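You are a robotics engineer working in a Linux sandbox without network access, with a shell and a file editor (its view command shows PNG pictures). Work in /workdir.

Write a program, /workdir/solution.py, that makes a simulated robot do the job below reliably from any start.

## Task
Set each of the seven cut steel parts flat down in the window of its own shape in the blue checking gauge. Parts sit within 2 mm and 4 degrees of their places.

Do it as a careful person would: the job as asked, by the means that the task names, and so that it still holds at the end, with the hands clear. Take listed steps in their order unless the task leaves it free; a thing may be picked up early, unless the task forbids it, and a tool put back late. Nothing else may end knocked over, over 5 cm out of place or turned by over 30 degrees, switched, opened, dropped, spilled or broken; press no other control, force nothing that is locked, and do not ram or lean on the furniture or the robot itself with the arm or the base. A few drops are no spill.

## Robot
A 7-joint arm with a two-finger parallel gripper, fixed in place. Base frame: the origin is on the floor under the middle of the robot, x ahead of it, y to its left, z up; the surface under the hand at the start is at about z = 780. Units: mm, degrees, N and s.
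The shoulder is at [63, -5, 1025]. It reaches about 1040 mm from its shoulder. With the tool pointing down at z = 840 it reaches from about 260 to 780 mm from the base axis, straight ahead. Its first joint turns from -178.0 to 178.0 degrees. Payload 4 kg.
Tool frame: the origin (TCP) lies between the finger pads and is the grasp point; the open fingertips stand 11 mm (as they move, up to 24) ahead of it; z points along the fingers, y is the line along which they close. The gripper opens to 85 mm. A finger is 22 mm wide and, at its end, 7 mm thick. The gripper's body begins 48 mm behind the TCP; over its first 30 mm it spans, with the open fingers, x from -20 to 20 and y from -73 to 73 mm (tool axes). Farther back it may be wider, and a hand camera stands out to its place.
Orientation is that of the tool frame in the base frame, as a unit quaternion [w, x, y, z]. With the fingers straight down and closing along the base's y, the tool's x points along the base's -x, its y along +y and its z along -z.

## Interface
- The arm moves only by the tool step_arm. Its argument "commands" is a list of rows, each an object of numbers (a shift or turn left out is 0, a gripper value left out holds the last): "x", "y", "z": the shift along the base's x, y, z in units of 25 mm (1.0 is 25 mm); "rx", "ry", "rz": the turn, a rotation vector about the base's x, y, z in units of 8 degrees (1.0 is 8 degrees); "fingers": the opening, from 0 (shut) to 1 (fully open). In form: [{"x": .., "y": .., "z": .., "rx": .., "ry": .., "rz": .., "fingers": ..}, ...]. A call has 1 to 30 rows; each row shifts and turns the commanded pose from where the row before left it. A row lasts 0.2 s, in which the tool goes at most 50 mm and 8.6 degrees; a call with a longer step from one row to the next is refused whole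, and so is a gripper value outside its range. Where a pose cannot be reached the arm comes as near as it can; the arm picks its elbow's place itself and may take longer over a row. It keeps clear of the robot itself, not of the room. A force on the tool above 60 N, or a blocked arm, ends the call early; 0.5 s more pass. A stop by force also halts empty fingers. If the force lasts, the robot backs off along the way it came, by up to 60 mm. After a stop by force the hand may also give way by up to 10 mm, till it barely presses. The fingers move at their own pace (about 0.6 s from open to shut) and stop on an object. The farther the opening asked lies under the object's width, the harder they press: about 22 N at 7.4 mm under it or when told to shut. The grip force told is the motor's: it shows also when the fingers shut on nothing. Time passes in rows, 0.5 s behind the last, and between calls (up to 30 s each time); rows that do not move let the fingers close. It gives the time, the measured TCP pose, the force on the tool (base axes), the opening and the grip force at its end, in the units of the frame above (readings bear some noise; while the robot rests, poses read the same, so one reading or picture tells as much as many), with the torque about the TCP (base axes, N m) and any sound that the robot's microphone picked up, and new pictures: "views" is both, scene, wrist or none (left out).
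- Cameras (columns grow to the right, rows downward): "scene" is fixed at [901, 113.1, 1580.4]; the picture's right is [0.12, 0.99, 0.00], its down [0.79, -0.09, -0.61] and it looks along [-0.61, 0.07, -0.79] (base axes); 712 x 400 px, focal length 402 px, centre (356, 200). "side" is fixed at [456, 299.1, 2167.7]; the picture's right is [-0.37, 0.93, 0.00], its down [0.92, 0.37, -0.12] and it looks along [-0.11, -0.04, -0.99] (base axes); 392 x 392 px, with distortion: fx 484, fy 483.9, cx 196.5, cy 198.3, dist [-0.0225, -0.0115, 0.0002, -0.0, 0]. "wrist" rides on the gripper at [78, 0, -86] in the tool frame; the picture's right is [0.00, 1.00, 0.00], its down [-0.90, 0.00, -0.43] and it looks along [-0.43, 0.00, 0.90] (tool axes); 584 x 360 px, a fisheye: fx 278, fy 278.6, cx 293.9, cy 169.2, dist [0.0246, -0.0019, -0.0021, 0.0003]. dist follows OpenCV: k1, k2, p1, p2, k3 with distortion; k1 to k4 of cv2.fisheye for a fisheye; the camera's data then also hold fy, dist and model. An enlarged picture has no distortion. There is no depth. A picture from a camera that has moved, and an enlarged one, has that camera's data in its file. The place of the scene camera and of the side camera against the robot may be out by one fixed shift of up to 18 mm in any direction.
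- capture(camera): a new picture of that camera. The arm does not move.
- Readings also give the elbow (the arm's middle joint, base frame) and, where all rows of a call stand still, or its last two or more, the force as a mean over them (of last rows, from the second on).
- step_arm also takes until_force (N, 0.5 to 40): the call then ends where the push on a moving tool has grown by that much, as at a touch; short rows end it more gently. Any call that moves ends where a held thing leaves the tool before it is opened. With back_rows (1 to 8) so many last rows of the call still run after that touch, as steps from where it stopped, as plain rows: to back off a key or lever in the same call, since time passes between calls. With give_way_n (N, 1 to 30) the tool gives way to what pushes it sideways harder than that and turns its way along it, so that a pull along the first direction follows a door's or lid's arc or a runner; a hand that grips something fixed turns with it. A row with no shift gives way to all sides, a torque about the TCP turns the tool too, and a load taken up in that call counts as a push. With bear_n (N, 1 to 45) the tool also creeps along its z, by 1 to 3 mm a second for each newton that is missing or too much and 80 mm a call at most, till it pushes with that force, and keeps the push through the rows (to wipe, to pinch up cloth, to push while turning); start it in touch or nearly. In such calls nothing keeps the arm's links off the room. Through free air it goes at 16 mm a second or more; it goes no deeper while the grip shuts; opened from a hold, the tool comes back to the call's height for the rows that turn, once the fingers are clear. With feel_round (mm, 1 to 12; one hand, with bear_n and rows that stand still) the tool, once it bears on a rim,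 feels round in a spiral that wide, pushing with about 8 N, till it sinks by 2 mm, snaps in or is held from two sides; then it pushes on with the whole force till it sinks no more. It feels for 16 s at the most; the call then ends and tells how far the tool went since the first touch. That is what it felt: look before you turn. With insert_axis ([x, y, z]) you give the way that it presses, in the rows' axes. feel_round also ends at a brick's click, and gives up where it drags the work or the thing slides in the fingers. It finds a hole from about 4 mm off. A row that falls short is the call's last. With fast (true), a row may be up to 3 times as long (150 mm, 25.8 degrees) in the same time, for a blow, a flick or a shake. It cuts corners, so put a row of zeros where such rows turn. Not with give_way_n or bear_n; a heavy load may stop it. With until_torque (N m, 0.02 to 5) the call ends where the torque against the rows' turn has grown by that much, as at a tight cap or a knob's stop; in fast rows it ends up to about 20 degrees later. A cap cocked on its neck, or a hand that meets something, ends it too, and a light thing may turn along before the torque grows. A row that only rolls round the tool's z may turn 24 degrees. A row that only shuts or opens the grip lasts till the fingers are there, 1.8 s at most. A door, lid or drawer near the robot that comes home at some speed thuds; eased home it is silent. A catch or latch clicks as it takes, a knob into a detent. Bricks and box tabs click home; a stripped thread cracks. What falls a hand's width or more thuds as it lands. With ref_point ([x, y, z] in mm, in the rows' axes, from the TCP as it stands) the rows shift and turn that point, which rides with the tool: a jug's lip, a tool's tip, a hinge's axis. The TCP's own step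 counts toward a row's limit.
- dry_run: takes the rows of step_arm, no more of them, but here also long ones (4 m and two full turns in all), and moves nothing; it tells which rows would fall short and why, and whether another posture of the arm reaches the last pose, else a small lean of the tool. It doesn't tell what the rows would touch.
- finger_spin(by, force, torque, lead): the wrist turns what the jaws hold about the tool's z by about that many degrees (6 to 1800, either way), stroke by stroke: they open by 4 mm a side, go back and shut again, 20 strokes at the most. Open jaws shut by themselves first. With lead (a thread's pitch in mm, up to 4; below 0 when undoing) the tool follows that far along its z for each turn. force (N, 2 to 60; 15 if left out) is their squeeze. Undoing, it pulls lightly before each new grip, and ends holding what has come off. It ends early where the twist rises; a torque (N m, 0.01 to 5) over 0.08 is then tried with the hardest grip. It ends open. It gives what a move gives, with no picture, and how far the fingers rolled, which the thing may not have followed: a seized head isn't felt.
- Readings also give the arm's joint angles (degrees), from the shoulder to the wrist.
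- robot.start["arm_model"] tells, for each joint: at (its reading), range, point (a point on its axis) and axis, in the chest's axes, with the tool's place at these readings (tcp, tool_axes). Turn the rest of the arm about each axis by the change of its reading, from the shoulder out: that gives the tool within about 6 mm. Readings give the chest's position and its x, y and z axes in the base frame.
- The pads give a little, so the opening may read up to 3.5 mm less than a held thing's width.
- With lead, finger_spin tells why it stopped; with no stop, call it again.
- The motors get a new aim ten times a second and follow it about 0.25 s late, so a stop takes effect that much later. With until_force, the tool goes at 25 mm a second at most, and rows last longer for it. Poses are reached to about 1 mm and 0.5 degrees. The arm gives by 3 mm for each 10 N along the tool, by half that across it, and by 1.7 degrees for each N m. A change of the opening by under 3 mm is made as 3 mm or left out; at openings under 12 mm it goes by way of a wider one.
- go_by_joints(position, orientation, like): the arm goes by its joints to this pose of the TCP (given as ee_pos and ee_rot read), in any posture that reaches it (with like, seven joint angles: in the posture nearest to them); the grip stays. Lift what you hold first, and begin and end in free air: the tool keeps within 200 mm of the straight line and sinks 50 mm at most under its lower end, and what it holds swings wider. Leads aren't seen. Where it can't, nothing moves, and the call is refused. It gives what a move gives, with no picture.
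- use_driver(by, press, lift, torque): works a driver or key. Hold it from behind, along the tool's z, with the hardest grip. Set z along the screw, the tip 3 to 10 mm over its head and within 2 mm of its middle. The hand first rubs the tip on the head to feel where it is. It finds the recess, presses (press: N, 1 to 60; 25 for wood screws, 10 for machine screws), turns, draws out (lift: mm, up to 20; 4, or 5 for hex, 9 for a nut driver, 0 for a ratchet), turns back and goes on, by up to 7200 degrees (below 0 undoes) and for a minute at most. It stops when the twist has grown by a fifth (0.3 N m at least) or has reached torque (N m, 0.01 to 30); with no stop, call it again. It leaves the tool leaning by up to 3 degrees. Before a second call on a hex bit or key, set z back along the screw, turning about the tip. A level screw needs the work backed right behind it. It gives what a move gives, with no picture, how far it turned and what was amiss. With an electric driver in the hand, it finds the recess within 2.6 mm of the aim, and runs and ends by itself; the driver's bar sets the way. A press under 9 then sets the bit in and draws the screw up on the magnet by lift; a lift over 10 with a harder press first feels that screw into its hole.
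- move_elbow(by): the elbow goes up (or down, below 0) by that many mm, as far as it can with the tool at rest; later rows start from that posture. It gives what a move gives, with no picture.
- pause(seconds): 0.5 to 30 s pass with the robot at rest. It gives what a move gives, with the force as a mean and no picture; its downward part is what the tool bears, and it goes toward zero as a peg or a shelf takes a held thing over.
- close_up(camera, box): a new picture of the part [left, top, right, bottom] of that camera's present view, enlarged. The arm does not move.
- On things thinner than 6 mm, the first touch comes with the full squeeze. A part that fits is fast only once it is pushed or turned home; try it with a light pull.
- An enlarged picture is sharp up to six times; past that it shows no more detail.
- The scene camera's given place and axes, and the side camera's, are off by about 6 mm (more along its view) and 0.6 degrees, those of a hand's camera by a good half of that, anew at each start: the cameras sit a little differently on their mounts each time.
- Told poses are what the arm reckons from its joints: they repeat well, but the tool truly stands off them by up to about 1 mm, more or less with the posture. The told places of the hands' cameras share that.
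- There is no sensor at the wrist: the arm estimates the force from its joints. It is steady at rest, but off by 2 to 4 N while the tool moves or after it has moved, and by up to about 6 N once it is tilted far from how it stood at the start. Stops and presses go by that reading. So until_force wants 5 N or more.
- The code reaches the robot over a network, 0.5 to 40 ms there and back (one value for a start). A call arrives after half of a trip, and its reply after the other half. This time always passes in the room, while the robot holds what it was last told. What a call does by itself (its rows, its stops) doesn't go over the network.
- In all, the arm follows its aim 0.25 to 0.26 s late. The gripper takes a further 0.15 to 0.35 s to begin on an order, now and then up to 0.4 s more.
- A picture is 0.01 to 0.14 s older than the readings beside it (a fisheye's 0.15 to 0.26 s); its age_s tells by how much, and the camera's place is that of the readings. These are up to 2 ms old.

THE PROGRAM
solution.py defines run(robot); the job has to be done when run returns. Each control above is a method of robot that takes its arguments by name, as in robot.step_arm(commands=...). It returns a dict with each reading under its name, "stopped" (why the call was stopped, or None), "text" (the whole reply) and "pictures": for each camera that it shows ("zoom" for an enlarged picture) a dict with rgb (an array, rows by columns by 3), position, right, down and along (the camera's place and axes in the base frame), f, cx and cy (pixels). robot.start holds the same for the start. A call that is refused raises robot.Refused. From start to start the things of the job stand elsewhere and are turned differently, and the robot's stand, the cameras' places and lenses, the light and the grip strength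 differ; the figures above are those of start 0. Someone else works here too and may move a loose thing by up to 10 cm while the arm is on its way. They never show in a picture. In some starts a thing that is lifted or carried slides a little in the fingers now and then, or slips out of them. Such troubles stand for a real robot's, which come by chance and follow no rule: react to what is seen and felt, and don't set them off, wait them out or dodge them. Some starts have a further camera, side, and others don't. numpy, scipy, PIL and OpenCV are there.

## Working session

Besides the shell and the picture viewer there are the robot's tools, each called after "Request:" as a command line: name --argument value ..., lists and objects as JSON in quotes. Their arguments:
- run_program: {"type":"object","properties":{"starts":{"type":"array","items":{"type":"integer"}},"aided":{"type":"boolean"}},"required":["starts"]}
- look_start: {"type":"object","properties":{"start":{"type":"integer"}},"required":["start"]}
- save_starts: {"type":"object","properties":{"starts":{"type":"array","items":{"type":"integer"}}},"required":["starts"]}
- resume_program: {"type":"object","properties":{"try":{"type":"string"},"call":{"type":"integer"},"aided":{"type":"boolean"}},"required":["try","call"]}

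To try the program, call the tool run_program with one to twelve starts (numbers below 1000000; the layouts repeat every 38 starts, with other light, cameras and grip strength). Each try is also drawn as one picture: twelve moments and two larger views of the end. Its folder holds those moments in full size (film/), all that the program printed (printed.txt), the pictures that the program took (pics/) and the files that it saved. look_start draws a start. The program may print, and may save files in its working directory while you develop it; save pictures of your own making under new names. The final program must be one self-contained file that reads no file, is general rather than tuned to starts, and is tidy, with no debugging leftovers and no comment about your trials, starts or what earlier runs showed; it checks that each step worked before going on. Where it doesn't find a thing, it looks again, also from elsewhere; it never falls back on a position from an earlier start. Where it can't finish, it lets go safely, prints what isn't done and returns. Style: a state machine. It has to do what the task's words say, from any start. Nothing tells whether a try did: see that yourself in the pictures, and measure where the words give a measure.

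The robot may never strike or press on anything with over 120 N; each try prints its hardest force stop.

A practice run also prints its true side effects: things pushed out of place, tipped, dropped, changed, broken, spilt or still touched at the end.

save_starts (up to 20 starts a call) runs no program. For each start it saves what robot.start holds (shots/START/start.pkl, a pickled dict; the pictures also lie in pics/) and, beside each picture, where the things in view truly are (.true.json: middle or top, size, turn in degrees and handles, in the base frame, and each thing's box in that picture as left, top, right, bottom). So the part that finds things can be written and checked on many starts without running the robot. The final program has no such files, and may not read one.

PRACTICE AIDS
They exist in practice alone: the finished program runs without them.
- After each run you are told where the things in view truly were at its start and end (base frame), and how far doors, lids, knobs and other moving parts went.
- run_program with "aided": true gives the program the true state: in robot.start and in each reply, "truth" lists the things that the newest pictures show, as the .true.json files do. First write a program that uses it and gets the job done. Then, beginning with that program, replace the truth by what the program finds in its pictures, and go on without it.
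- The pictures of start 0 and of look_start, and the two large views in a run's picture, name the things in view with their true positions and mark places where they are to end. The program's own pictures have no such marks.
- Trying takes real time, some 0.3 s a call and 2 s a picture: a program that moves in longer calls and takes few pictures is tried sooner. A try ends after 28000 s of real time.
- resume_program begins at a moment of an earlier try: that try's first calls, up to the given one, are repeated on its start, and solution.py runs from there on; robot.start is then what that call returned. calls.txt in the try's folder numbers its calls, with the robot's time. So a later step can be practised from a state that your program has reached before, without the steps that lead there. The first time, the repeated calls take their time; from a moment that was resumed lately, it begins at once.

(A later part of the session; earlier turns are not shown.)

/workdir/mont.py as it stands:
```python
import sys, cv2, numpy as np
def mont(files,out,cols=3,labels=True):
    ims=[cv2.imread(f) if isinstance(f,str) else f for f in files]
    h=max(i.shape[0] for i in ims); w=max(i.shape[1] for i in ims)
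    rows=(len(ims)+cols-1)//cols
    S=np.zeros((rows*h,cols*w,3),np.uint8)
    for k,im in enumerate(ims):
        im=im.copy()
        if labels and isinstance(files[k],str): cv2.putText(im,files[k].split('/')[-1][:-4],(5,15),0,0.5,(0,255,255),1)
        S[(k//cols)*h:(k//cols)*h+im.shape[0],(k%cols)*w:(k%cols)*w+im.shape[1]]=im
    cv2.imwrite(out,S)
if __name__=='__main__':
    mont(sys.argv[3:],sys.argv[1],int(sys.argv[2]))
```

```bash
cd /workdir; grep -v -E '^(clock|ee_|wrist_f|ft_|width|grasp_|joint|elbow|chest)' runs/006_start0/printed.txt | cut -c1-210 | head -190
```

```text
[406.0, 293.6, 950.3] [-1.8, 0.1, 0.2]
[405.9, 293.6, 950.2] [-1.8, 0.0, 0.1]
[406.0, 293.6, 950.2] [-1.7, -0.1, 0.3]
[406.0, 293.6, 950.2] [-1.8, 0.0, 0.3]
move [406.  293.6 845. ] err [-0.6  0.4 -0.9] j [34.3, 34.0, -8.8, 101.1, 6.8, 45.7, -1.5] F [-1.3, 0.6, 1.1] w 85.1 0.1 None
[405.9, 294.0, 845.1] [-1.1, 0.5, 1.4]
[405.8, 294.0, 845.0] [-1.0, 0.5, 1.4]
[405.8, 294.0, 845.1] [-1.0, 0.5, 1.5]
[405.8, 294.0, 845.1] [-1.0, 0.6, 1.4]
[405.8, 294.0, 845.1] [-1.0, 0.5, 1.5]
move [406.3 293.6 845. ] err [-0.5  0.4  0.1] j [34.3, 33.9, -8.8, 101.2, 6.8, 45.6, -1.5] F [-1.1, 0.5, 1.4] w 85.1 0.0 None
move [406.6 293.6 845. ] err [0.  0.3 0.1] j [34.2, 34.0, -8.8, 101.0, 6.8, 45.7, -1.4] F [-0.6, -0.3, 1.7] w 85.1 0.2 None
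move [406.9 293.6 845. ] err [-0.3  0.3  0.1] j [34.2, 34.0, -8.8, 101.0, 6.8, 45.7, -1.4] F [-0.5, -0.3, 1.7] w 85.1 0.1 None
move [407.2 293.6 845. ] err [-0.6  0.4  0.2] j [34.2, 34.0, -8.8, 101.0, 6.8, 45.7, -1.4] F [-0.5, -0.2, 1.7] w 85.1 0.1 None
move [406.9 293.6 845. ] err [-0.3  0.3  0.2] j [34.2, 34.0, -8.8, 101.0, 6.8, 45.7, -1.4] F [-0.6, -0.2, 1.7] w 85.1 0.1 None
move [406.6 293.6 845. ] err [0.  0.3 0.2] j [34.2, 34.0, -8.8, 101.0, 6.8, 45.7, -1.4] F [-0.6, -0.3, 1.6] w 85.1 0.0 None
move [406.3 293.6 845. ] err [0.3 0.3 0.2] j [34.2, 34.0, -8.8, 101.0, 6.8, 45.7, -1.4] F [-0.5, -0.2, 1.7] w 85.1 0.0 None
move [406.  293.6 845. ] err [-0.4  0.3 -0.1] j [34.3, 33.9, -8.8, 101.2, 6.8, 45.6, -1.5] F [-0.7, 0.4, 1.5] w 85.1 0.0 None
move [403.9 291.5 832. ] err [ 0.  -0.1  0. ] j [34.3, 34.9, -8.6, 102.5, 7.1, 43.3, -1.7] F [-0.9, 0.0, -0.4] w 85.1 0.1 None
move [403.9 291.5 805. ] err [-0.1 -0.3  4.7] j [34.7, 37.2, -8.1, 103.5, 7.6, 39.9, -2.2] F [-2.2, -0.5, 1.9] w 85.1 0.2 stopped in row 14: the force on the tool changed by as much as was asked; the commanded 
stopped in row 14: the force on the tool changed by as much as was asked; the commanded pose now lies on the row's line, as far along as the tool got
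TOUCH 85 [403.8, 291.2, 809.7] 85.1 [-2.2, -0.5, 1.9]
[404.0, 291.4, 809.7] [-1.8, -0.4, 1.4]
move [403.9 291.5 832. ] err [ 0.1  0.6 -0.4] j [34.3, 34.7, -8.7, 103.0, 7.3, 42.4, -1.5] F [-0.5, 1.1, -0.2] w 85.1 0.1 None
move [403.9 291.5 832. ] err [ 0.1  0.7 -0.4] j [34.3, 34.7, -8.7, 103.0, 7.3, 42.4, -1.5] F [-0.5, 1.1, -0.2] w 59.9 0.1 None
move [403.9 291.5 805. ] err [-0.3 -0.2 12.7] j [34.4, 36.1, -8.4, 103.8, 7.6, 40.3, -1.7] F [-1.0, 0.1, 1.5] w 60.5 0.4 stopped in row 10: the force on the tool changed by as much as was asked; the commanded p
stopped in row 10: the force on the tool changed by as much as was asked; the commanded pose now lies on the row's line, as far along as the tool got
TOUCH 60 [403.6, 291.3, 817.7] 60.5 [-1.0, 0.1, 1.5]
[403.7, 291.6, 817.8] [-0.8, 0.3, 0.9]
move [403.9 291.5 832. ] err [ 0.3  0.5 -0.2] j [34.2, 34.9, -8.7, 102.4, 7.2, 43.2, -1.6] F [-1.6, 1.5, 0.4] w 59.9 0.0 None
move [403.9 291.5 832. ] err [ 0.3  0.5 -0.2] j [34.2, 35.0, -8.7, 102.4, 7.2, 43.2, -1.6] F [-1.6, 1.5, 0.3] w 46.1 0.1 None
move [403.9 291.5 805. ] err [ 0.5  1.  15.3] j [34.5, 36.2, -8.4, 102.9, 7.5, 41.6, -1.9] F [-1.6, 0.4, 1.8] w 46.4 0.4 stopped in row 9: the force on the tool changed by as much as was asked; the commanded po
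stopped in row 9: the force on the tool changed by as much as was asked; the commanded pose now lies on the row's line, as far along as the tool got
TOUCH 46 [404.4, 292.5, 820.3] 46.4 [-1.6, 0.4, 1.8]
[404.6, 292.7, 820.3] [-1.2, 0.5, 1.4]
move [403.9 291.5 832. ] err [ 0.  -0.2 -0.2] j [34.2, 34.9, -8.7, 102.6, 7.2, 43.1, -1.6] F [-0.9, -0.4, 0.1] w 46.1 0.1 None
move [403.9 291.5 832. ] err [ 0.  -0.2 -0.2] j [34.2, 34.9, -8.7, 102.6, 7.2, 43.1, -1.6] F [-0.9, -0.5, 0.1] w 22.0 0.1 None
move [403.9 291.5 805. ] err [-0.5 -0.7 17.8] j [34.3, 35.8, -8.5, 103.2, 7.4, 41.7, -1.8] F [-1.3, 0.1, 1.5] w 22.0 0.1 stopped in row 8: the force on the tool changed by as much as was asked; the commanded po
stopped in row 8: the force on the tool changed by as much as was asked; the commanded pose now lies on the row's line, as far along as the tool got
TOUCH 22 [403.4, 290.8, 822.8] 22.0 [-1.3, 0.1, 1.5]
[403.6, 291.0, 822.8] [-1.0, 0.2, 1.0]
move [403.9 291.5 832. ] err [ 0.2  0.5 -0.1] j [34.2, 34.9, -8.7, 102.5, 7.2, 43.2, -1.7] F [-1.5, -0.5, -0.2] w 22.0 0.0 None
move [403.9 291.5 832. ] err [ 0.5  0.5 -0.3] j [34.5, 34.8, -8.5, 102.7, 7.4, 42.9, -2.0] F [-1.2, 1.6, -0.2] w 0.0 17.0 None
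move [403.9 291.5 805. ] err [ 0.1  0.1 17.6] j [34.6, 35.8, -8.4, 103.1, 7.6, 41.5, -2.2] F [-1.8, -1.1, 0.8] w 0.0 17.1 stopped in row 8: the force on the tool changed by as much as was asked; the commanded p
stopped in row 8: the force on the tool changed by as much as was asked; the commanded pose now lies on the row's line, as far along as the tool got
TOUCH 0 [404.0, 291.6, 822.6] 0.0 [-1.8, -1.1, 0.8]
[404.2, 291.8, 822.7] [-1.5, -0.8, 0.1]
move [403.9 291.5 832. ] err [0.4 0.1 0.3] j [34.0, 34.9, -8.8, 102.5, 7.1, 43.2, -1.5] F [-1.1, 0.3, 0.6] w 0.0 17.0 None
move [407.4 345.9 832. ] err [0.3 0.3 0.3] j [39.2, 38.7, -8.5, 94.3, 7.0, 47.5, -5.6] F [-1.9, 0.2, -0.7] w 0.0 16.8 None
move [407.4 345.9 808. ] err [0.1 0.2 8.7] j [39.3, 40.2, -8.3, 95.2, 7.3, 45.3, -5.9] F [-2.3, -1.5, 1.1] w 0.0 16.5 stopped in row 10: the force on the tool changed by as much as was asked; the commanded pose
stopped in row 10: the force on the tool changed by as much as was asked; the commanded pose now lies on the row's line, as far along as the tool got
FLOOR [407.5, 346.1, 816.7] [-2.3, -1.5, 1.1]
[407.6, 346.2, 816.7] [-2.1, -1.3, 0.7]
move [407.4 345.9 880. ] err [ 0.3 -0.5 -0.2] j [38.6, 34.6, -9.3, 91.6, 6.2, 54.3, -5.0] F [-0.8, 0.4, 0.6] w 0.0 17.4 None
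===== gusset (np.float64(70.93802149755754), np.float64(155.0), np.float64(90.0))
move [106.9 451.1 885. ] err [-0.4 -0.4  0.7] j [58.5, 35.6, -39.4, 98.2, 26.6, 55.7, 47.0] F [-1.2, -0.1, 0.2] w 54.7 0.1 None
[70.5, 31.2, -19.9, 98.6, 12.9, 52.3, 59.2]
move [106.9 451.1 853.1] err [ 0.1 -0.3  0.1] j [71.1, 34.1, -19.1, 100.9, 14.5, 47.3, 57.9] F [-1.1, 0.3, -0.2] w 54.7 0.0 None
move [106.9 451.1 818.1] err [-0.1 -0.2  0.2] j [72.6, 37.4, -16.9, 102.8, 15.4, 41.9, 57.1] F [-0.5, 0.1, 0.2] w 54.7 0.1 None
move [106.9 451.1 818.1] err [-0.1 -0.2  0.4] j [72.6, 37.4, -16.9, 102.7, 15.3, 42.0, 57.2] F [-0.3, 0.1, 0.1] w 41.2 22.2 None
move [106.9 451.1 868.1] err [-0.2 -0.4  0.3] j [71.0, 32.7, -19.1, 99.9, 13.4, 49.6, 58.8] F [-0.8, -0.4, -3.1] w 41.2 21.9 None
move [406.7 345.9 858.1] err [ 0.6 -0.7 -0.3] j [44.0, 35.7, -1.2, 93.6, 1.2, 50.6, 44.4] F [-2.4, -0.1, -4.6] w 41.2 21.6 None
move [406.7 345.9 840.1] err [ 0.4 -0.4  0.3] j [44.0, 37.3, -1.3, 94.6, 1.3, 47.9, 44.3] F [-1.6, -0.7, -3.3] w 41.2 21.7 None
move [406.7 345.9 821.1] err [ 0.5 -0.2  5.7] j [43.7, 38.7, -1.6, 95.1, 1.3, 46.2, 44.4] F [-1.1, -2.0, -3.0] w 41.2 21.7 stopped in row 13: the force on the tool changed by as much as was asked; the commanded
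stopped in row 13: the force on the tool changed by as much as was asked; the commanded pose now lies on the row's line, as far along as the tool got
bottom z 793.6760343381648
[407.2, 345.8, 826.8] [-1.0, -1.8, -3.2] [0.37, -0.14, 0.12]
move [407.2 345.7 826.8] err [ 0.   0.2 -0.1] j [43.7, 38.7, -1.6, 95.1, 1.2, 46.2, 44.2] F [-1.1, -1.0, -0.4] w 48.8 0.0 None
move [407.2 345.7 886.8] err [-0.4 -0.3  0.1] j [43.3, 33.4, -2.2, 91.5, 1.4, 55.0, 44.1] F [-1.0, 0.8, 0.2] w 48.8 0.0 None
===== link (np.float64(148.77900901452864), np.float64(222.0), np.float64(30.000000000000007))
move [293.5 371.5 885.9] err [ 0.2 -0.5 -0.1] j [43.9, 29.5, -20.0, 101.7, 12.8, 50.7, 86.0] F [-1.9, 0.2, 0.8] w 37.6 0.0 None
move [179.8 397.3 885. ] err [ 0.5  0.3 -0.4] j [46.8, 31.1, -38.0, 105.5, 24.2, 51.6, 125.2] F [-1.1, 0.7, -0.2] w 37.6 0.1 None
[64.8, 26.2, -11.5, 106.2, 7.0, 48.2, 141.5]
move [179.8 397.3 854.7] err [ 0.7 -0.1 -0.7] j [65.0, 29.3, -11.3, 108.4, 8.4, 43.1, 140.3] F [-1.2, -0.2, 0.6] w 37.6 0.1 None
move [179.8 397.3 819.7] err [ 0.8  0.8 -0.6] j [66.5, 33.1, -9.4, 110.2, 8.8, 37.3, 140.0] F [-0.5, 0.1, 1.0] w 37.6 0.1 None
move [179.8 397.3 819.7] err [ 0.8  0.9 -0.6] j [66.3, 33.1, -9.6, 110.2, 8.9, 37.3, 140.4] F [-0.3, 0.3, 1.4] w 23.9 22.0 None
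move [179.8 397.3 869.7] err [ 0.   0.2 -0.3] j [64.7, 27.8, -11.8, 107.3, 7.8, 45.7, 141.2] F [-0.4, -0.1, -2.7] w 23.9 21.5 None
move [324.9 349.3 864.7] err [0.8 0.2 0.2] j [62.6, 30.1, 14.3, 103.7, -9.6, 47.4, 82.1] F [-0.9, -0.1, -2.7] w 23.9 21.8 None
move [470.  301.3 859.7] err [ 1.3  0.5 -0.4] j [59.7, 42.2, 39.8, 89.9, -30.2, 59.0, 18.6] F [-0.9, -0.4, -1.3] w 23.9 21.8 None
move [470.  301.3 841.7] err [ 1.2 -0.2  0.2] j [59.0, 43.5, 38.7, 91.0, -31.1, 56.7, 19.4] F [-1.1, 0.3, -1.8] w 23.9 21.7 None
move [470.  301.3 822.7] err [ 0.7 -0.   6. ] j [58.4, 44.8, 37.8, 91.3, -31.6, 55.6, 19.7] F [-1.3, -1.1, -2.2] w 23.9 21.5 stopped in row 12: the force on the tool changed by as much as was asked; the command
stopped in row 12: the force on the tool changed by as much as was asked; the commanded pose now lies on the row's line, as far along as the tool got
bottom z 793.9718368504705
[470.5, 301.5, 828.8] [-3.1, -2.1, -1.4] [0.0, -0.07, 0.12]
move [470.7 301.3 828.7] err [ 0.5  0.5 -0.4] j [58.5, 44.6, 37.8, 91.6, -31.9, 55.0, 19.5] F [-0.1, -0.6, -0.5] w 31.7 0.1 None
move [470.7 301.3 888.7] err [0.8 0.6 0.2] j [59.9, 39.5, 39.9, 88.2, -27.4, 62.1, 16.0] F [-1.4, 0.8, -0.5] w 31.7 0.2 None
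===== tee (np.float64(92.4826161289037), np.float64(40.0), np.float64(-65.0))
move [276.9 493.4 885. ] err [-0.4  0.1 -0.4] j [87.4, 42.6, 37.5, 82.0, -26.8, 64.1, -5.9] F [-1.2, -0.2, 0.4] w 35.6 0.2 None
[78.2, 39.8, 20.6, 81.6, -14.5, 60.8, -15.3]
move [276.9 493.4 854.8] err [ 0.7 -0.1 -0.2] j [77.7, 42.0, 19.7, 83.5, -15.2, 56.8, -14.7] F [-1.7, -0.7, 0.8] w 35.6 0.0 None
move [276.9 493.4 819.8] err [ 0.6 -0.3 -0.1] j [77.1, 44.8, 18.6, 85.4, -16.0, 52.1, -14.0] F [-2.2, -0.2, 0.8] w 35.6 0.1 None
move [276.9 493.4 819.8] err [ 0.5 -0.3  0.1] j [77.1, 44.7, 18.6, 85.5, -16.1, 52.0, -14.0] F [-2.2, -0.7, 1.2] w 22.0 21.9 None
move [276.9 493.4 869.8] err [ 0.2 -0.1  0.2] j [77.5, 40.8, 19.3, 82.5, -14.2, 58.8, -15.5] F [-2.0, -0.3, -2.3] w 22.0 21.8 None
move [441.1 198.2 859.8] err [ 0.  -0.4  0.5] j [59.8, 35.9, 48.3, 106.5, -32.7, 52.7, -61.3] F [-1.6, -0.1, -2.9] w 22.0 21.7 None
move [441.1 198.2 841.8] err [-0.8 -0.2  0.1] j [58.7, 37.6, 46.6, 107.7, -34.5, 50.1, -59.9] F [-1.2, 1.2, -2.9] w 22.0 21.6 None
move [441.1 198.2 822.8] err [0.  0.2 4.9] j [57.7, 38.9, 45.2, 108.3, -35.9, 48.2, -58.9] F [-1.1, 0.0, -2.0] w 22.0 22.5 stopped in row 13: the force on the tool changed by as much as was asked; the commanded
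stopped in row 13: the force on the tool changed by as much as was asked; the commanded pose now lies on the row's line, as far along as the tool got
bottom z 792.8638736744705
[441.2, 198.4, 827.7] [-1.3, 0.2, -2.3] [-0.01, -0.25, 0.18]
move [441.1 198.4 827.7] err [0.1 0.  0. ] j [57.7, 38.9, 45.2, 108.3, -35.9, 48.2, -58.9] F [-1.2, 0.3, 1.0] w 29.5 0.0 None
move [441.1 198.4 887.7] err [-0.1 -0.3  0. ] j [60.2, 33.0, 49.2, 104.6, -29.9, 56.4, -63.4] F [-2.3, -0.4, -0.1] w 29.5 0.0 None
===== fork (np.float64(15.882258863808744), np.float64(90.0), np.float64(44.999999999999986))
move [315.6 379.2 886.4] err [-0.7 -0.1  0.4] j [74.5, 31.5, 27.6, 98.7, -17.1, 54.3, -28.0] F [-1.0, -0.5, 1.3] w 60.8 0.1 None
move [190. 560. 885.] err [-0.9 -0.2  0.8] j [80.0, 43.6, 5.9, 71.8, -4.4, 64.8, 16.1] F [-1.4, -1.3, 0.7] w 60.8 0.0 None
[80.0, 43.5, 5.9, 71.9, -4.4, 64.8, 16.1]
move [190.  560.  852.4] err [-0.8  0.2  0.9] j [80.5, 45.7, 6.9, 74.1, -5.6, 60.5, 16.9] F [-0.4, 0.5, 0.8] w 60.8 0.0 None
move [190.  560.  817.4] err [-1.   0.   0.8] j [80.3, 48.3, 6.3, 76.0, -5.7, 56.0, 17.0] F [-1.3, 1.0, 1.4] w 60.8 0.0 None
move [190.  560.  817.4] err [-1.2  0.   1.1] j [80.4, 48.3, 6.4, 76.0, -5.6, 56.0, 16.9] F [0.3, 0.6, 0.9] w 46.1 21.6 None
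move [190.  560.  867.4] err [-1.1 -0.5  1. ] j [80.3, 44.6, 6.3, 73.3, -4.9, 62.3, 16.3] F [-1.1, 0.7, -2.8] w 46.1 21.6 None
move [513.5 252.6 857.4] err [-0.6 -1.3  0.3] j [39.5, 39.3, 17.6, 87.9, -13.6, 54.8, 27.2] F [-1.5, 0.1, -2.3] w 46.1 21.8 None
move [513.5 252.6 839.4] err [-0.2 -0.5 -0.4] j [39.2, 40.9, 17.0, 88.8, -14.1, 52.3, 27.5] F [-2.0, 0.4, -2.8] w 46.1 21.6 None
move [513.5 252.6 820.4] err [-0.4 -0.3  6.1] j [39.0, 42.0, 16.5, 89.4, -14.3, 50.6, 27.6] F [-1.1, -0.7, -2.2] w 46.1 21.4 stopped in row 13: the force on the tool changed by as much as was asked; the command
stopped in row 13: the force on the tool changed by as much as was asked; the commanded pose now lies on the row's line, as far along as the tool got
bottom z 794.0925265828122
[513.2, 252.4, 826.5] [-1.2, -0.7, -2.8] [0.13, -0.18, 0.0]
move [513.1 252.3 826.5] err [0.1 0.1 0. ] j [39.0, 42.0, 16.5, 89.4, -14.3, 50.6, 27.6] F [-1.1, -0.6, 0.1] w 53.6 0.0 None
move [513.1 252.3 886.5] err [-0.2 -0.3 -0.1] j [39.4, 37.1, 17.3, 85.9, -12.1, 58.8, 25.9] F [-0.9, -1.0, -0.1] w 53.6 0.1 None
===== lug (np.float64(112.74175719282562), np.float64(126.99999999999999), np.float64(44.99999999999999))
move [556.6 126.2 885. ] err [ 0.6 -0.2  0.4] j [11.8, 36.2, -3.9, 86.6, 3.2, 57.1, 110.1] F [-0.9, -0.2, 2.0] w 60.8 0.0 None
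[11.9, 36.2, -3.9, 86.6, 3.2, 57.2, 110.0]
move [556.6 126.2 852.4] err [-0.1 -0.9  0.2] j [11.7, 38.7, -4.1, 88.9, 3.6, 52.3, 109.7] F [-1.4, -1.2, 0.9] w 60.8 0.0 None
move [556.6 126.2 817.4] err [ 0.2 -0.7 -0.1] j [12.5, 41.8, -2.8, 90.7, 3.0, 47.5, 110.2] F [-1.6, 1.2, 1.1] w 60.8 0.0 None
move [556.6 126.2 817.4] err [ 0.3 -0.6 -0. ] j [12.5, 41.8, -2.8, 90.6, 3.0, 47.5, 110.2] F [-1.5, 1.0, 1.1] w 46.1 22.0 None
move [556.6 126.2 867.4] err [ 0.6 -0.6 -0. ] j [12.0, 37.6, -3.6, 87.8, 3.1, 54.6, 110.2] F [-1.9, 0.7, -4.3] w 46.1 21.5 None
move [366.8 402.8 857.4] err [-0.3 -0.   0.5] j [63.8, 38.2, 18.1, 90.1, -13.7, 54.0, 3.9] F [-0.3, 1.0, -2.2] w 46.1 21.7 None
move [366.8 402.8 839.4] err [-0.5 -0.6  0.5] j [63.5, 39.6, 17.6, 91.5, -14.3, 51.2, 4.0] F [-1.3, -0.4, -2.7] w 46.1 21.7 None
move [366.8 402.8 820.4] err [-0.6 -0.4  5.1] j [63.0, 41.0, 17.0, 91.9, -14.7, 49.5, 4.3] F [-0.9, -0.7, -0.9] w 46.1 21.9 stopped in row 13: the force on the tool changed by as much as was asked; the commande
stopped in row 13: the force on the tool changed by as much as was asked; the commanded pose now lies on the row's line, as far along as the tool got
bottom z 793.0925265828122
[366.3, 402.4, 825.5] [-0.9, -0.4, -1.5] [0.17, -0.13, 0.15]
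move [366.2 402.4 825.5] err [0.1 0.  0. ] j [63.0, 41.0, 17.0, 91.9, -14.7, 49.5, 4.3] F [-0.8, -0.5, 1.4] w 53.6 0.0 None
move [366.2 402.4 885.5] err [0.2 0.2 0. ] j [63.5, 35.9, 17.8, 88.5, -12.3, 57.6, 2.8] F [-1.1, -0.2, 0.5] w 53.6 0.1 None
===== flange (np.float64(128.21589915067543), np.float64(34.00000000000001), np.float64(-75.0))
move [632.  66. 885.] err [ 1.  -0.1  0.3] j [17.3, 44.7, 21.2, 71.8, -16.1, 66.3, 39.0] F [-1.5, 1.5, 1.5] w 56.9 0.0 None
[10.6, 43.8, 8.1, 71.5, -6.1, 65.0, 32.1]
move [632.  66. 853.] err [ 0.8 -0.1  0.1] j [10.5, 46.0, 7.7, 73.6, -6.3, 60.8, 32.3] F [-1.7, 1.1, 0.4] w 56.9 0.0 None
move [632.  66. 818.] err [0.9 0.7 0.1] j [10.4, 48.6, 7.3, 75.5, -6.5, 56.3, 32.4] F [-0.2, 0.4, 1.4] w 56.9 0.0 None
move [632.  66. 818.] err [0.6 0.9 0.2] j [10.5, 48.5, 7.4, 75.6, -6.6, 56.3, 32.1] F [-0.5, 0.5, 0.9] w 41.9 22.1 None
move [632.  66. 868.] err [0.6 0.4 0.1] j [10.4, 44.9, 7.5, 72.7, -5.9, 62.7, 31.6] F [-1.1, 1.2, -2.7] w 41.9 22.1 None
move [307.  330.4 858. ] err [ 249.6 -202.8    8.2] j [22.6, 37.6, 13.6, 88.7, -10.2, 54.5, 2.7] F [0.4, 0.5, 1.0] w 31.7 0.0 stopped in row 5: the held thing left the tool; the commanded pose is now the measur
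stopped in row 5: the held thing left the tool; the commanded pose is now the measured one
move [307.  330.4 840. ] err [0.1 0.1 0.2] j [77.4, 32.8, 34.9, 110.9, -26.4, 44.3, -102.6] F [-0.7, 0.0, -0.5] w 0.0 17.7 None
move [307.  330.4 821. ] err [-0.2  0.2  0.2] j [76.2, 34.8, 33.3, 111.9, -28.2, 41.5, -101.0] F [-1.8, 0.5, -0.3] w 0.0 18.1 None
bottom z 788.2100584717432
[306.8, 330.8, 820.4] [-1.5, 0.3, -0.6] [-0.04, -0.29, 0.26]
move [307.  330.4 821. ] err [0.3 0.  0.1] j [76.1, 34.9, 33.2, 111.9, -28.3, 41.4, -101.0] F [-1.2, 0.0, -0.3] w 49.7 0.1 None
move [307.  330.4 881. ] err [ 0.3  0.1 -0.2] j [80.5, 29.0, 39.0, 108.3, -23.2, 50.7, -105.1] F [-0.6, -0.9, 0.1] w 49.7 0.1 None
===== angle (np.float64(84.94495335755983), np.float64(64.0), np.float64(-44.99999999999999))
move [440.  164.2 883. ] err [ 0.2 -0.1  0.1] j [38.4, 26.2, 21.0, 107.4, -12.0, 48.5, -16.9] F [-0.4, -0.5, -0.3] w 35.6 0.0 None
move [572.9  -2.1 885. ] err [ 0.6 -0.7 -0.9] j [2.2, 36.2, 4.3, 86.6, -3.1, 57.3, 66.8] F [-2.2, -0.4, 1.7] w 35.6 0.1 None
[2.2, 36.2, 4.3, 86.7, -3.1, 57.2, 66.8]
move [572.9  -2.1 854.8] err [ 0.9 -0.4 -0.7] j [2.0, 38.6, 4.0, 88.5, -3.2, 53.0, 66.9] F [-1.1, -0.6, 1.1] w 35.6 0.2 None
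move [572.9  -2.1 819.8] err [ 0.7 -0.4 -0.6] j [1.7, 41.6, 3.6, 90.4, -3.2, 48.1, 66.9] F [-1.8, -0.9, 0.8] w 35.6 0.0 None
move [572.9  -2.1 819.8] err [ 0.5 -0.3 -0.5] j [1.8, 41.6, 3.6, 90.4, -3.2, 48.1, 66.9] F [-2.2, -0.7, 1.3] w 22.0 21.6 None
move [572.9  -2.1 869.8] err [ 0.3 -0.2 -0.5] j [1.8, 37.3, 3.6, 87.7, -2.6, 55.0, 66.3] F [-1.4, 0.4, -2.7] w 22.0 21.5 None
move [365.  255.4 859.8] err [ 156.6 -194.     7.4] j [14.3, 32.4, 10.2, 98.3, -7.1, 49.7, 35.7] F [-1.7, -0.3, 0.6] w 0.0 17.7 stopped in row 4: the held thing left the tool; the commanded pose is now the meas
stopped in row 4: the held thing left the tool; the commanded pose is now the measured one
move [365.  255.4 841.8] err [ 0.7 -0.3  0.2] j [61.4, 30.3, 30.3, 113.4, -22.3, 42.0, -62.4] F [-1.3, 0.5, 1.0] w 0.0 18.1 None
move [365.  255.4 822.8] err [ 0.7 -0.5 -0.1] j [60.1, 32.5, 28.8, 114.5, -24.2, 38.9, -61.2] F [-2.0, 0.4, 1.5] w 0.0 16.8 None
bottom z 787.8638736744705
[365.8, 255.0, 822.8] [-2.0, 0.4, 1.5] [-0.11, -0.25, 0.31]
move [365.  255.4 822.8] err [ 0.8 -0.4 -0. ] j [60.1, 32.4, 28.8, 114.5, -24.3, 38.9, -61.3] F [-1.6, 0.3, 0.8] w 30.1 0.2 None
move [365.  255.4 882.8] err [ 0.6 -0.7 -0.1] j [64.5, 26.1, 34.2, 110.8, -19.2, 48.7, -65.4] F [-0.9, 0.1, 0.8] w 30.1 0.0 None
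```

View /workdir/runs/006_start0/film.png

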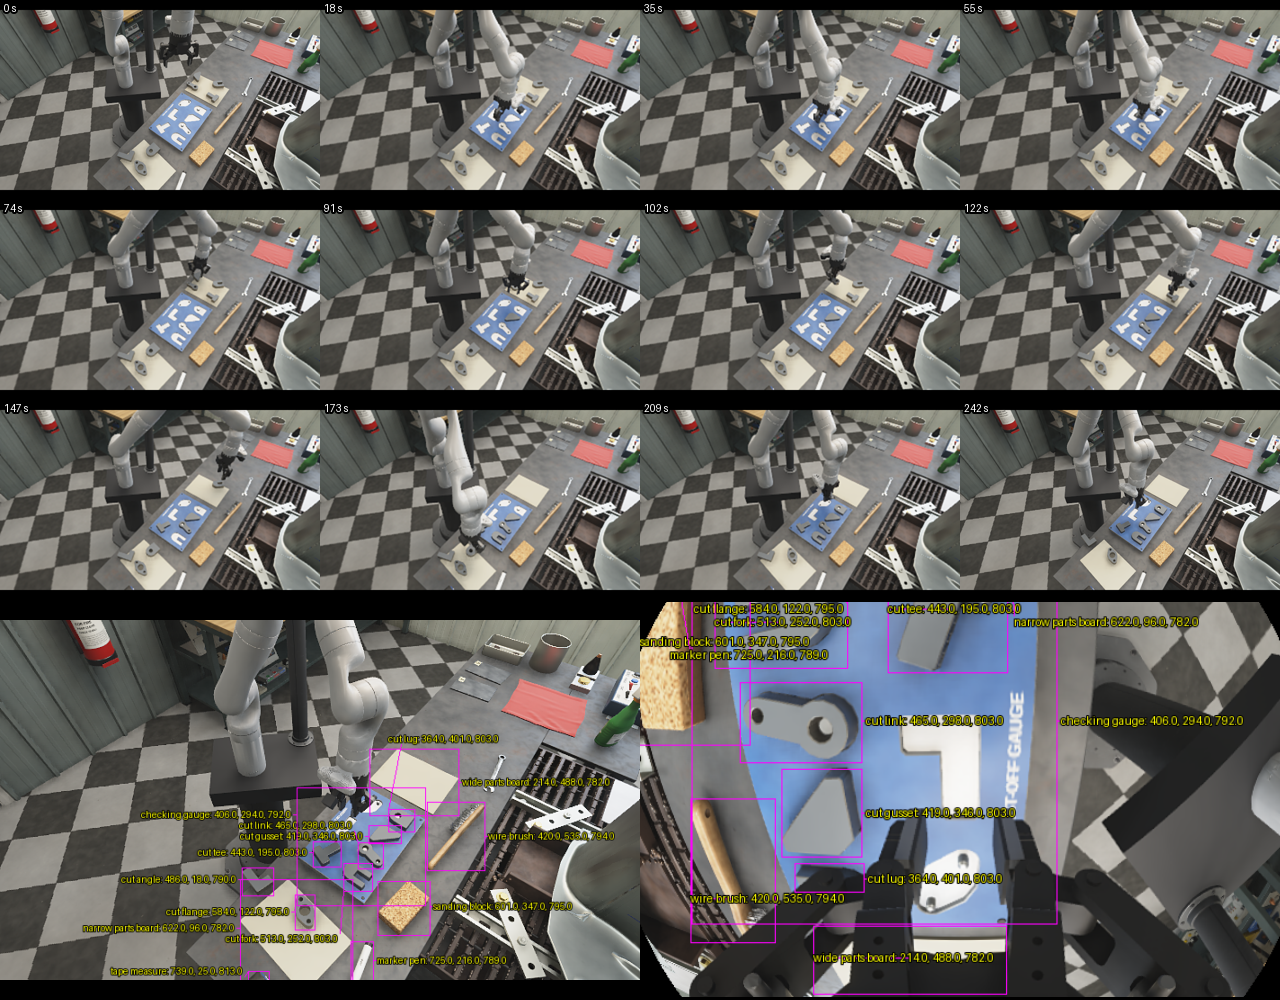

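```bash
cd /workdir; cat > showtags.py <<'E'
import pickle,sys,cv2
from mont import mont
D=pickle.load(open(sys.argv[1],'rb')); sc=float(sys.argv[3])
ims=[]
for d in D:
    if any(d['tag'].startswith(t) for t in sys.argv[4:]):
        im=cv2.resize(d['pic']['rgb'][...,::-1],None,fx=sc,fy=sc,interpolation=cv2.INTER_AREA); cv2.putText(im,d['tag'],(5,15),0,0.5,(0,255,255),1); ims.append(im)
mont(ims,'v/a.png',int(sys.argv[2]))
E
python3 showtags.py runs/006_start0/out.pkl 4 0.8 held_ low_gus low_link low_tee low_fork low_lug
```

```text
(no output)
```

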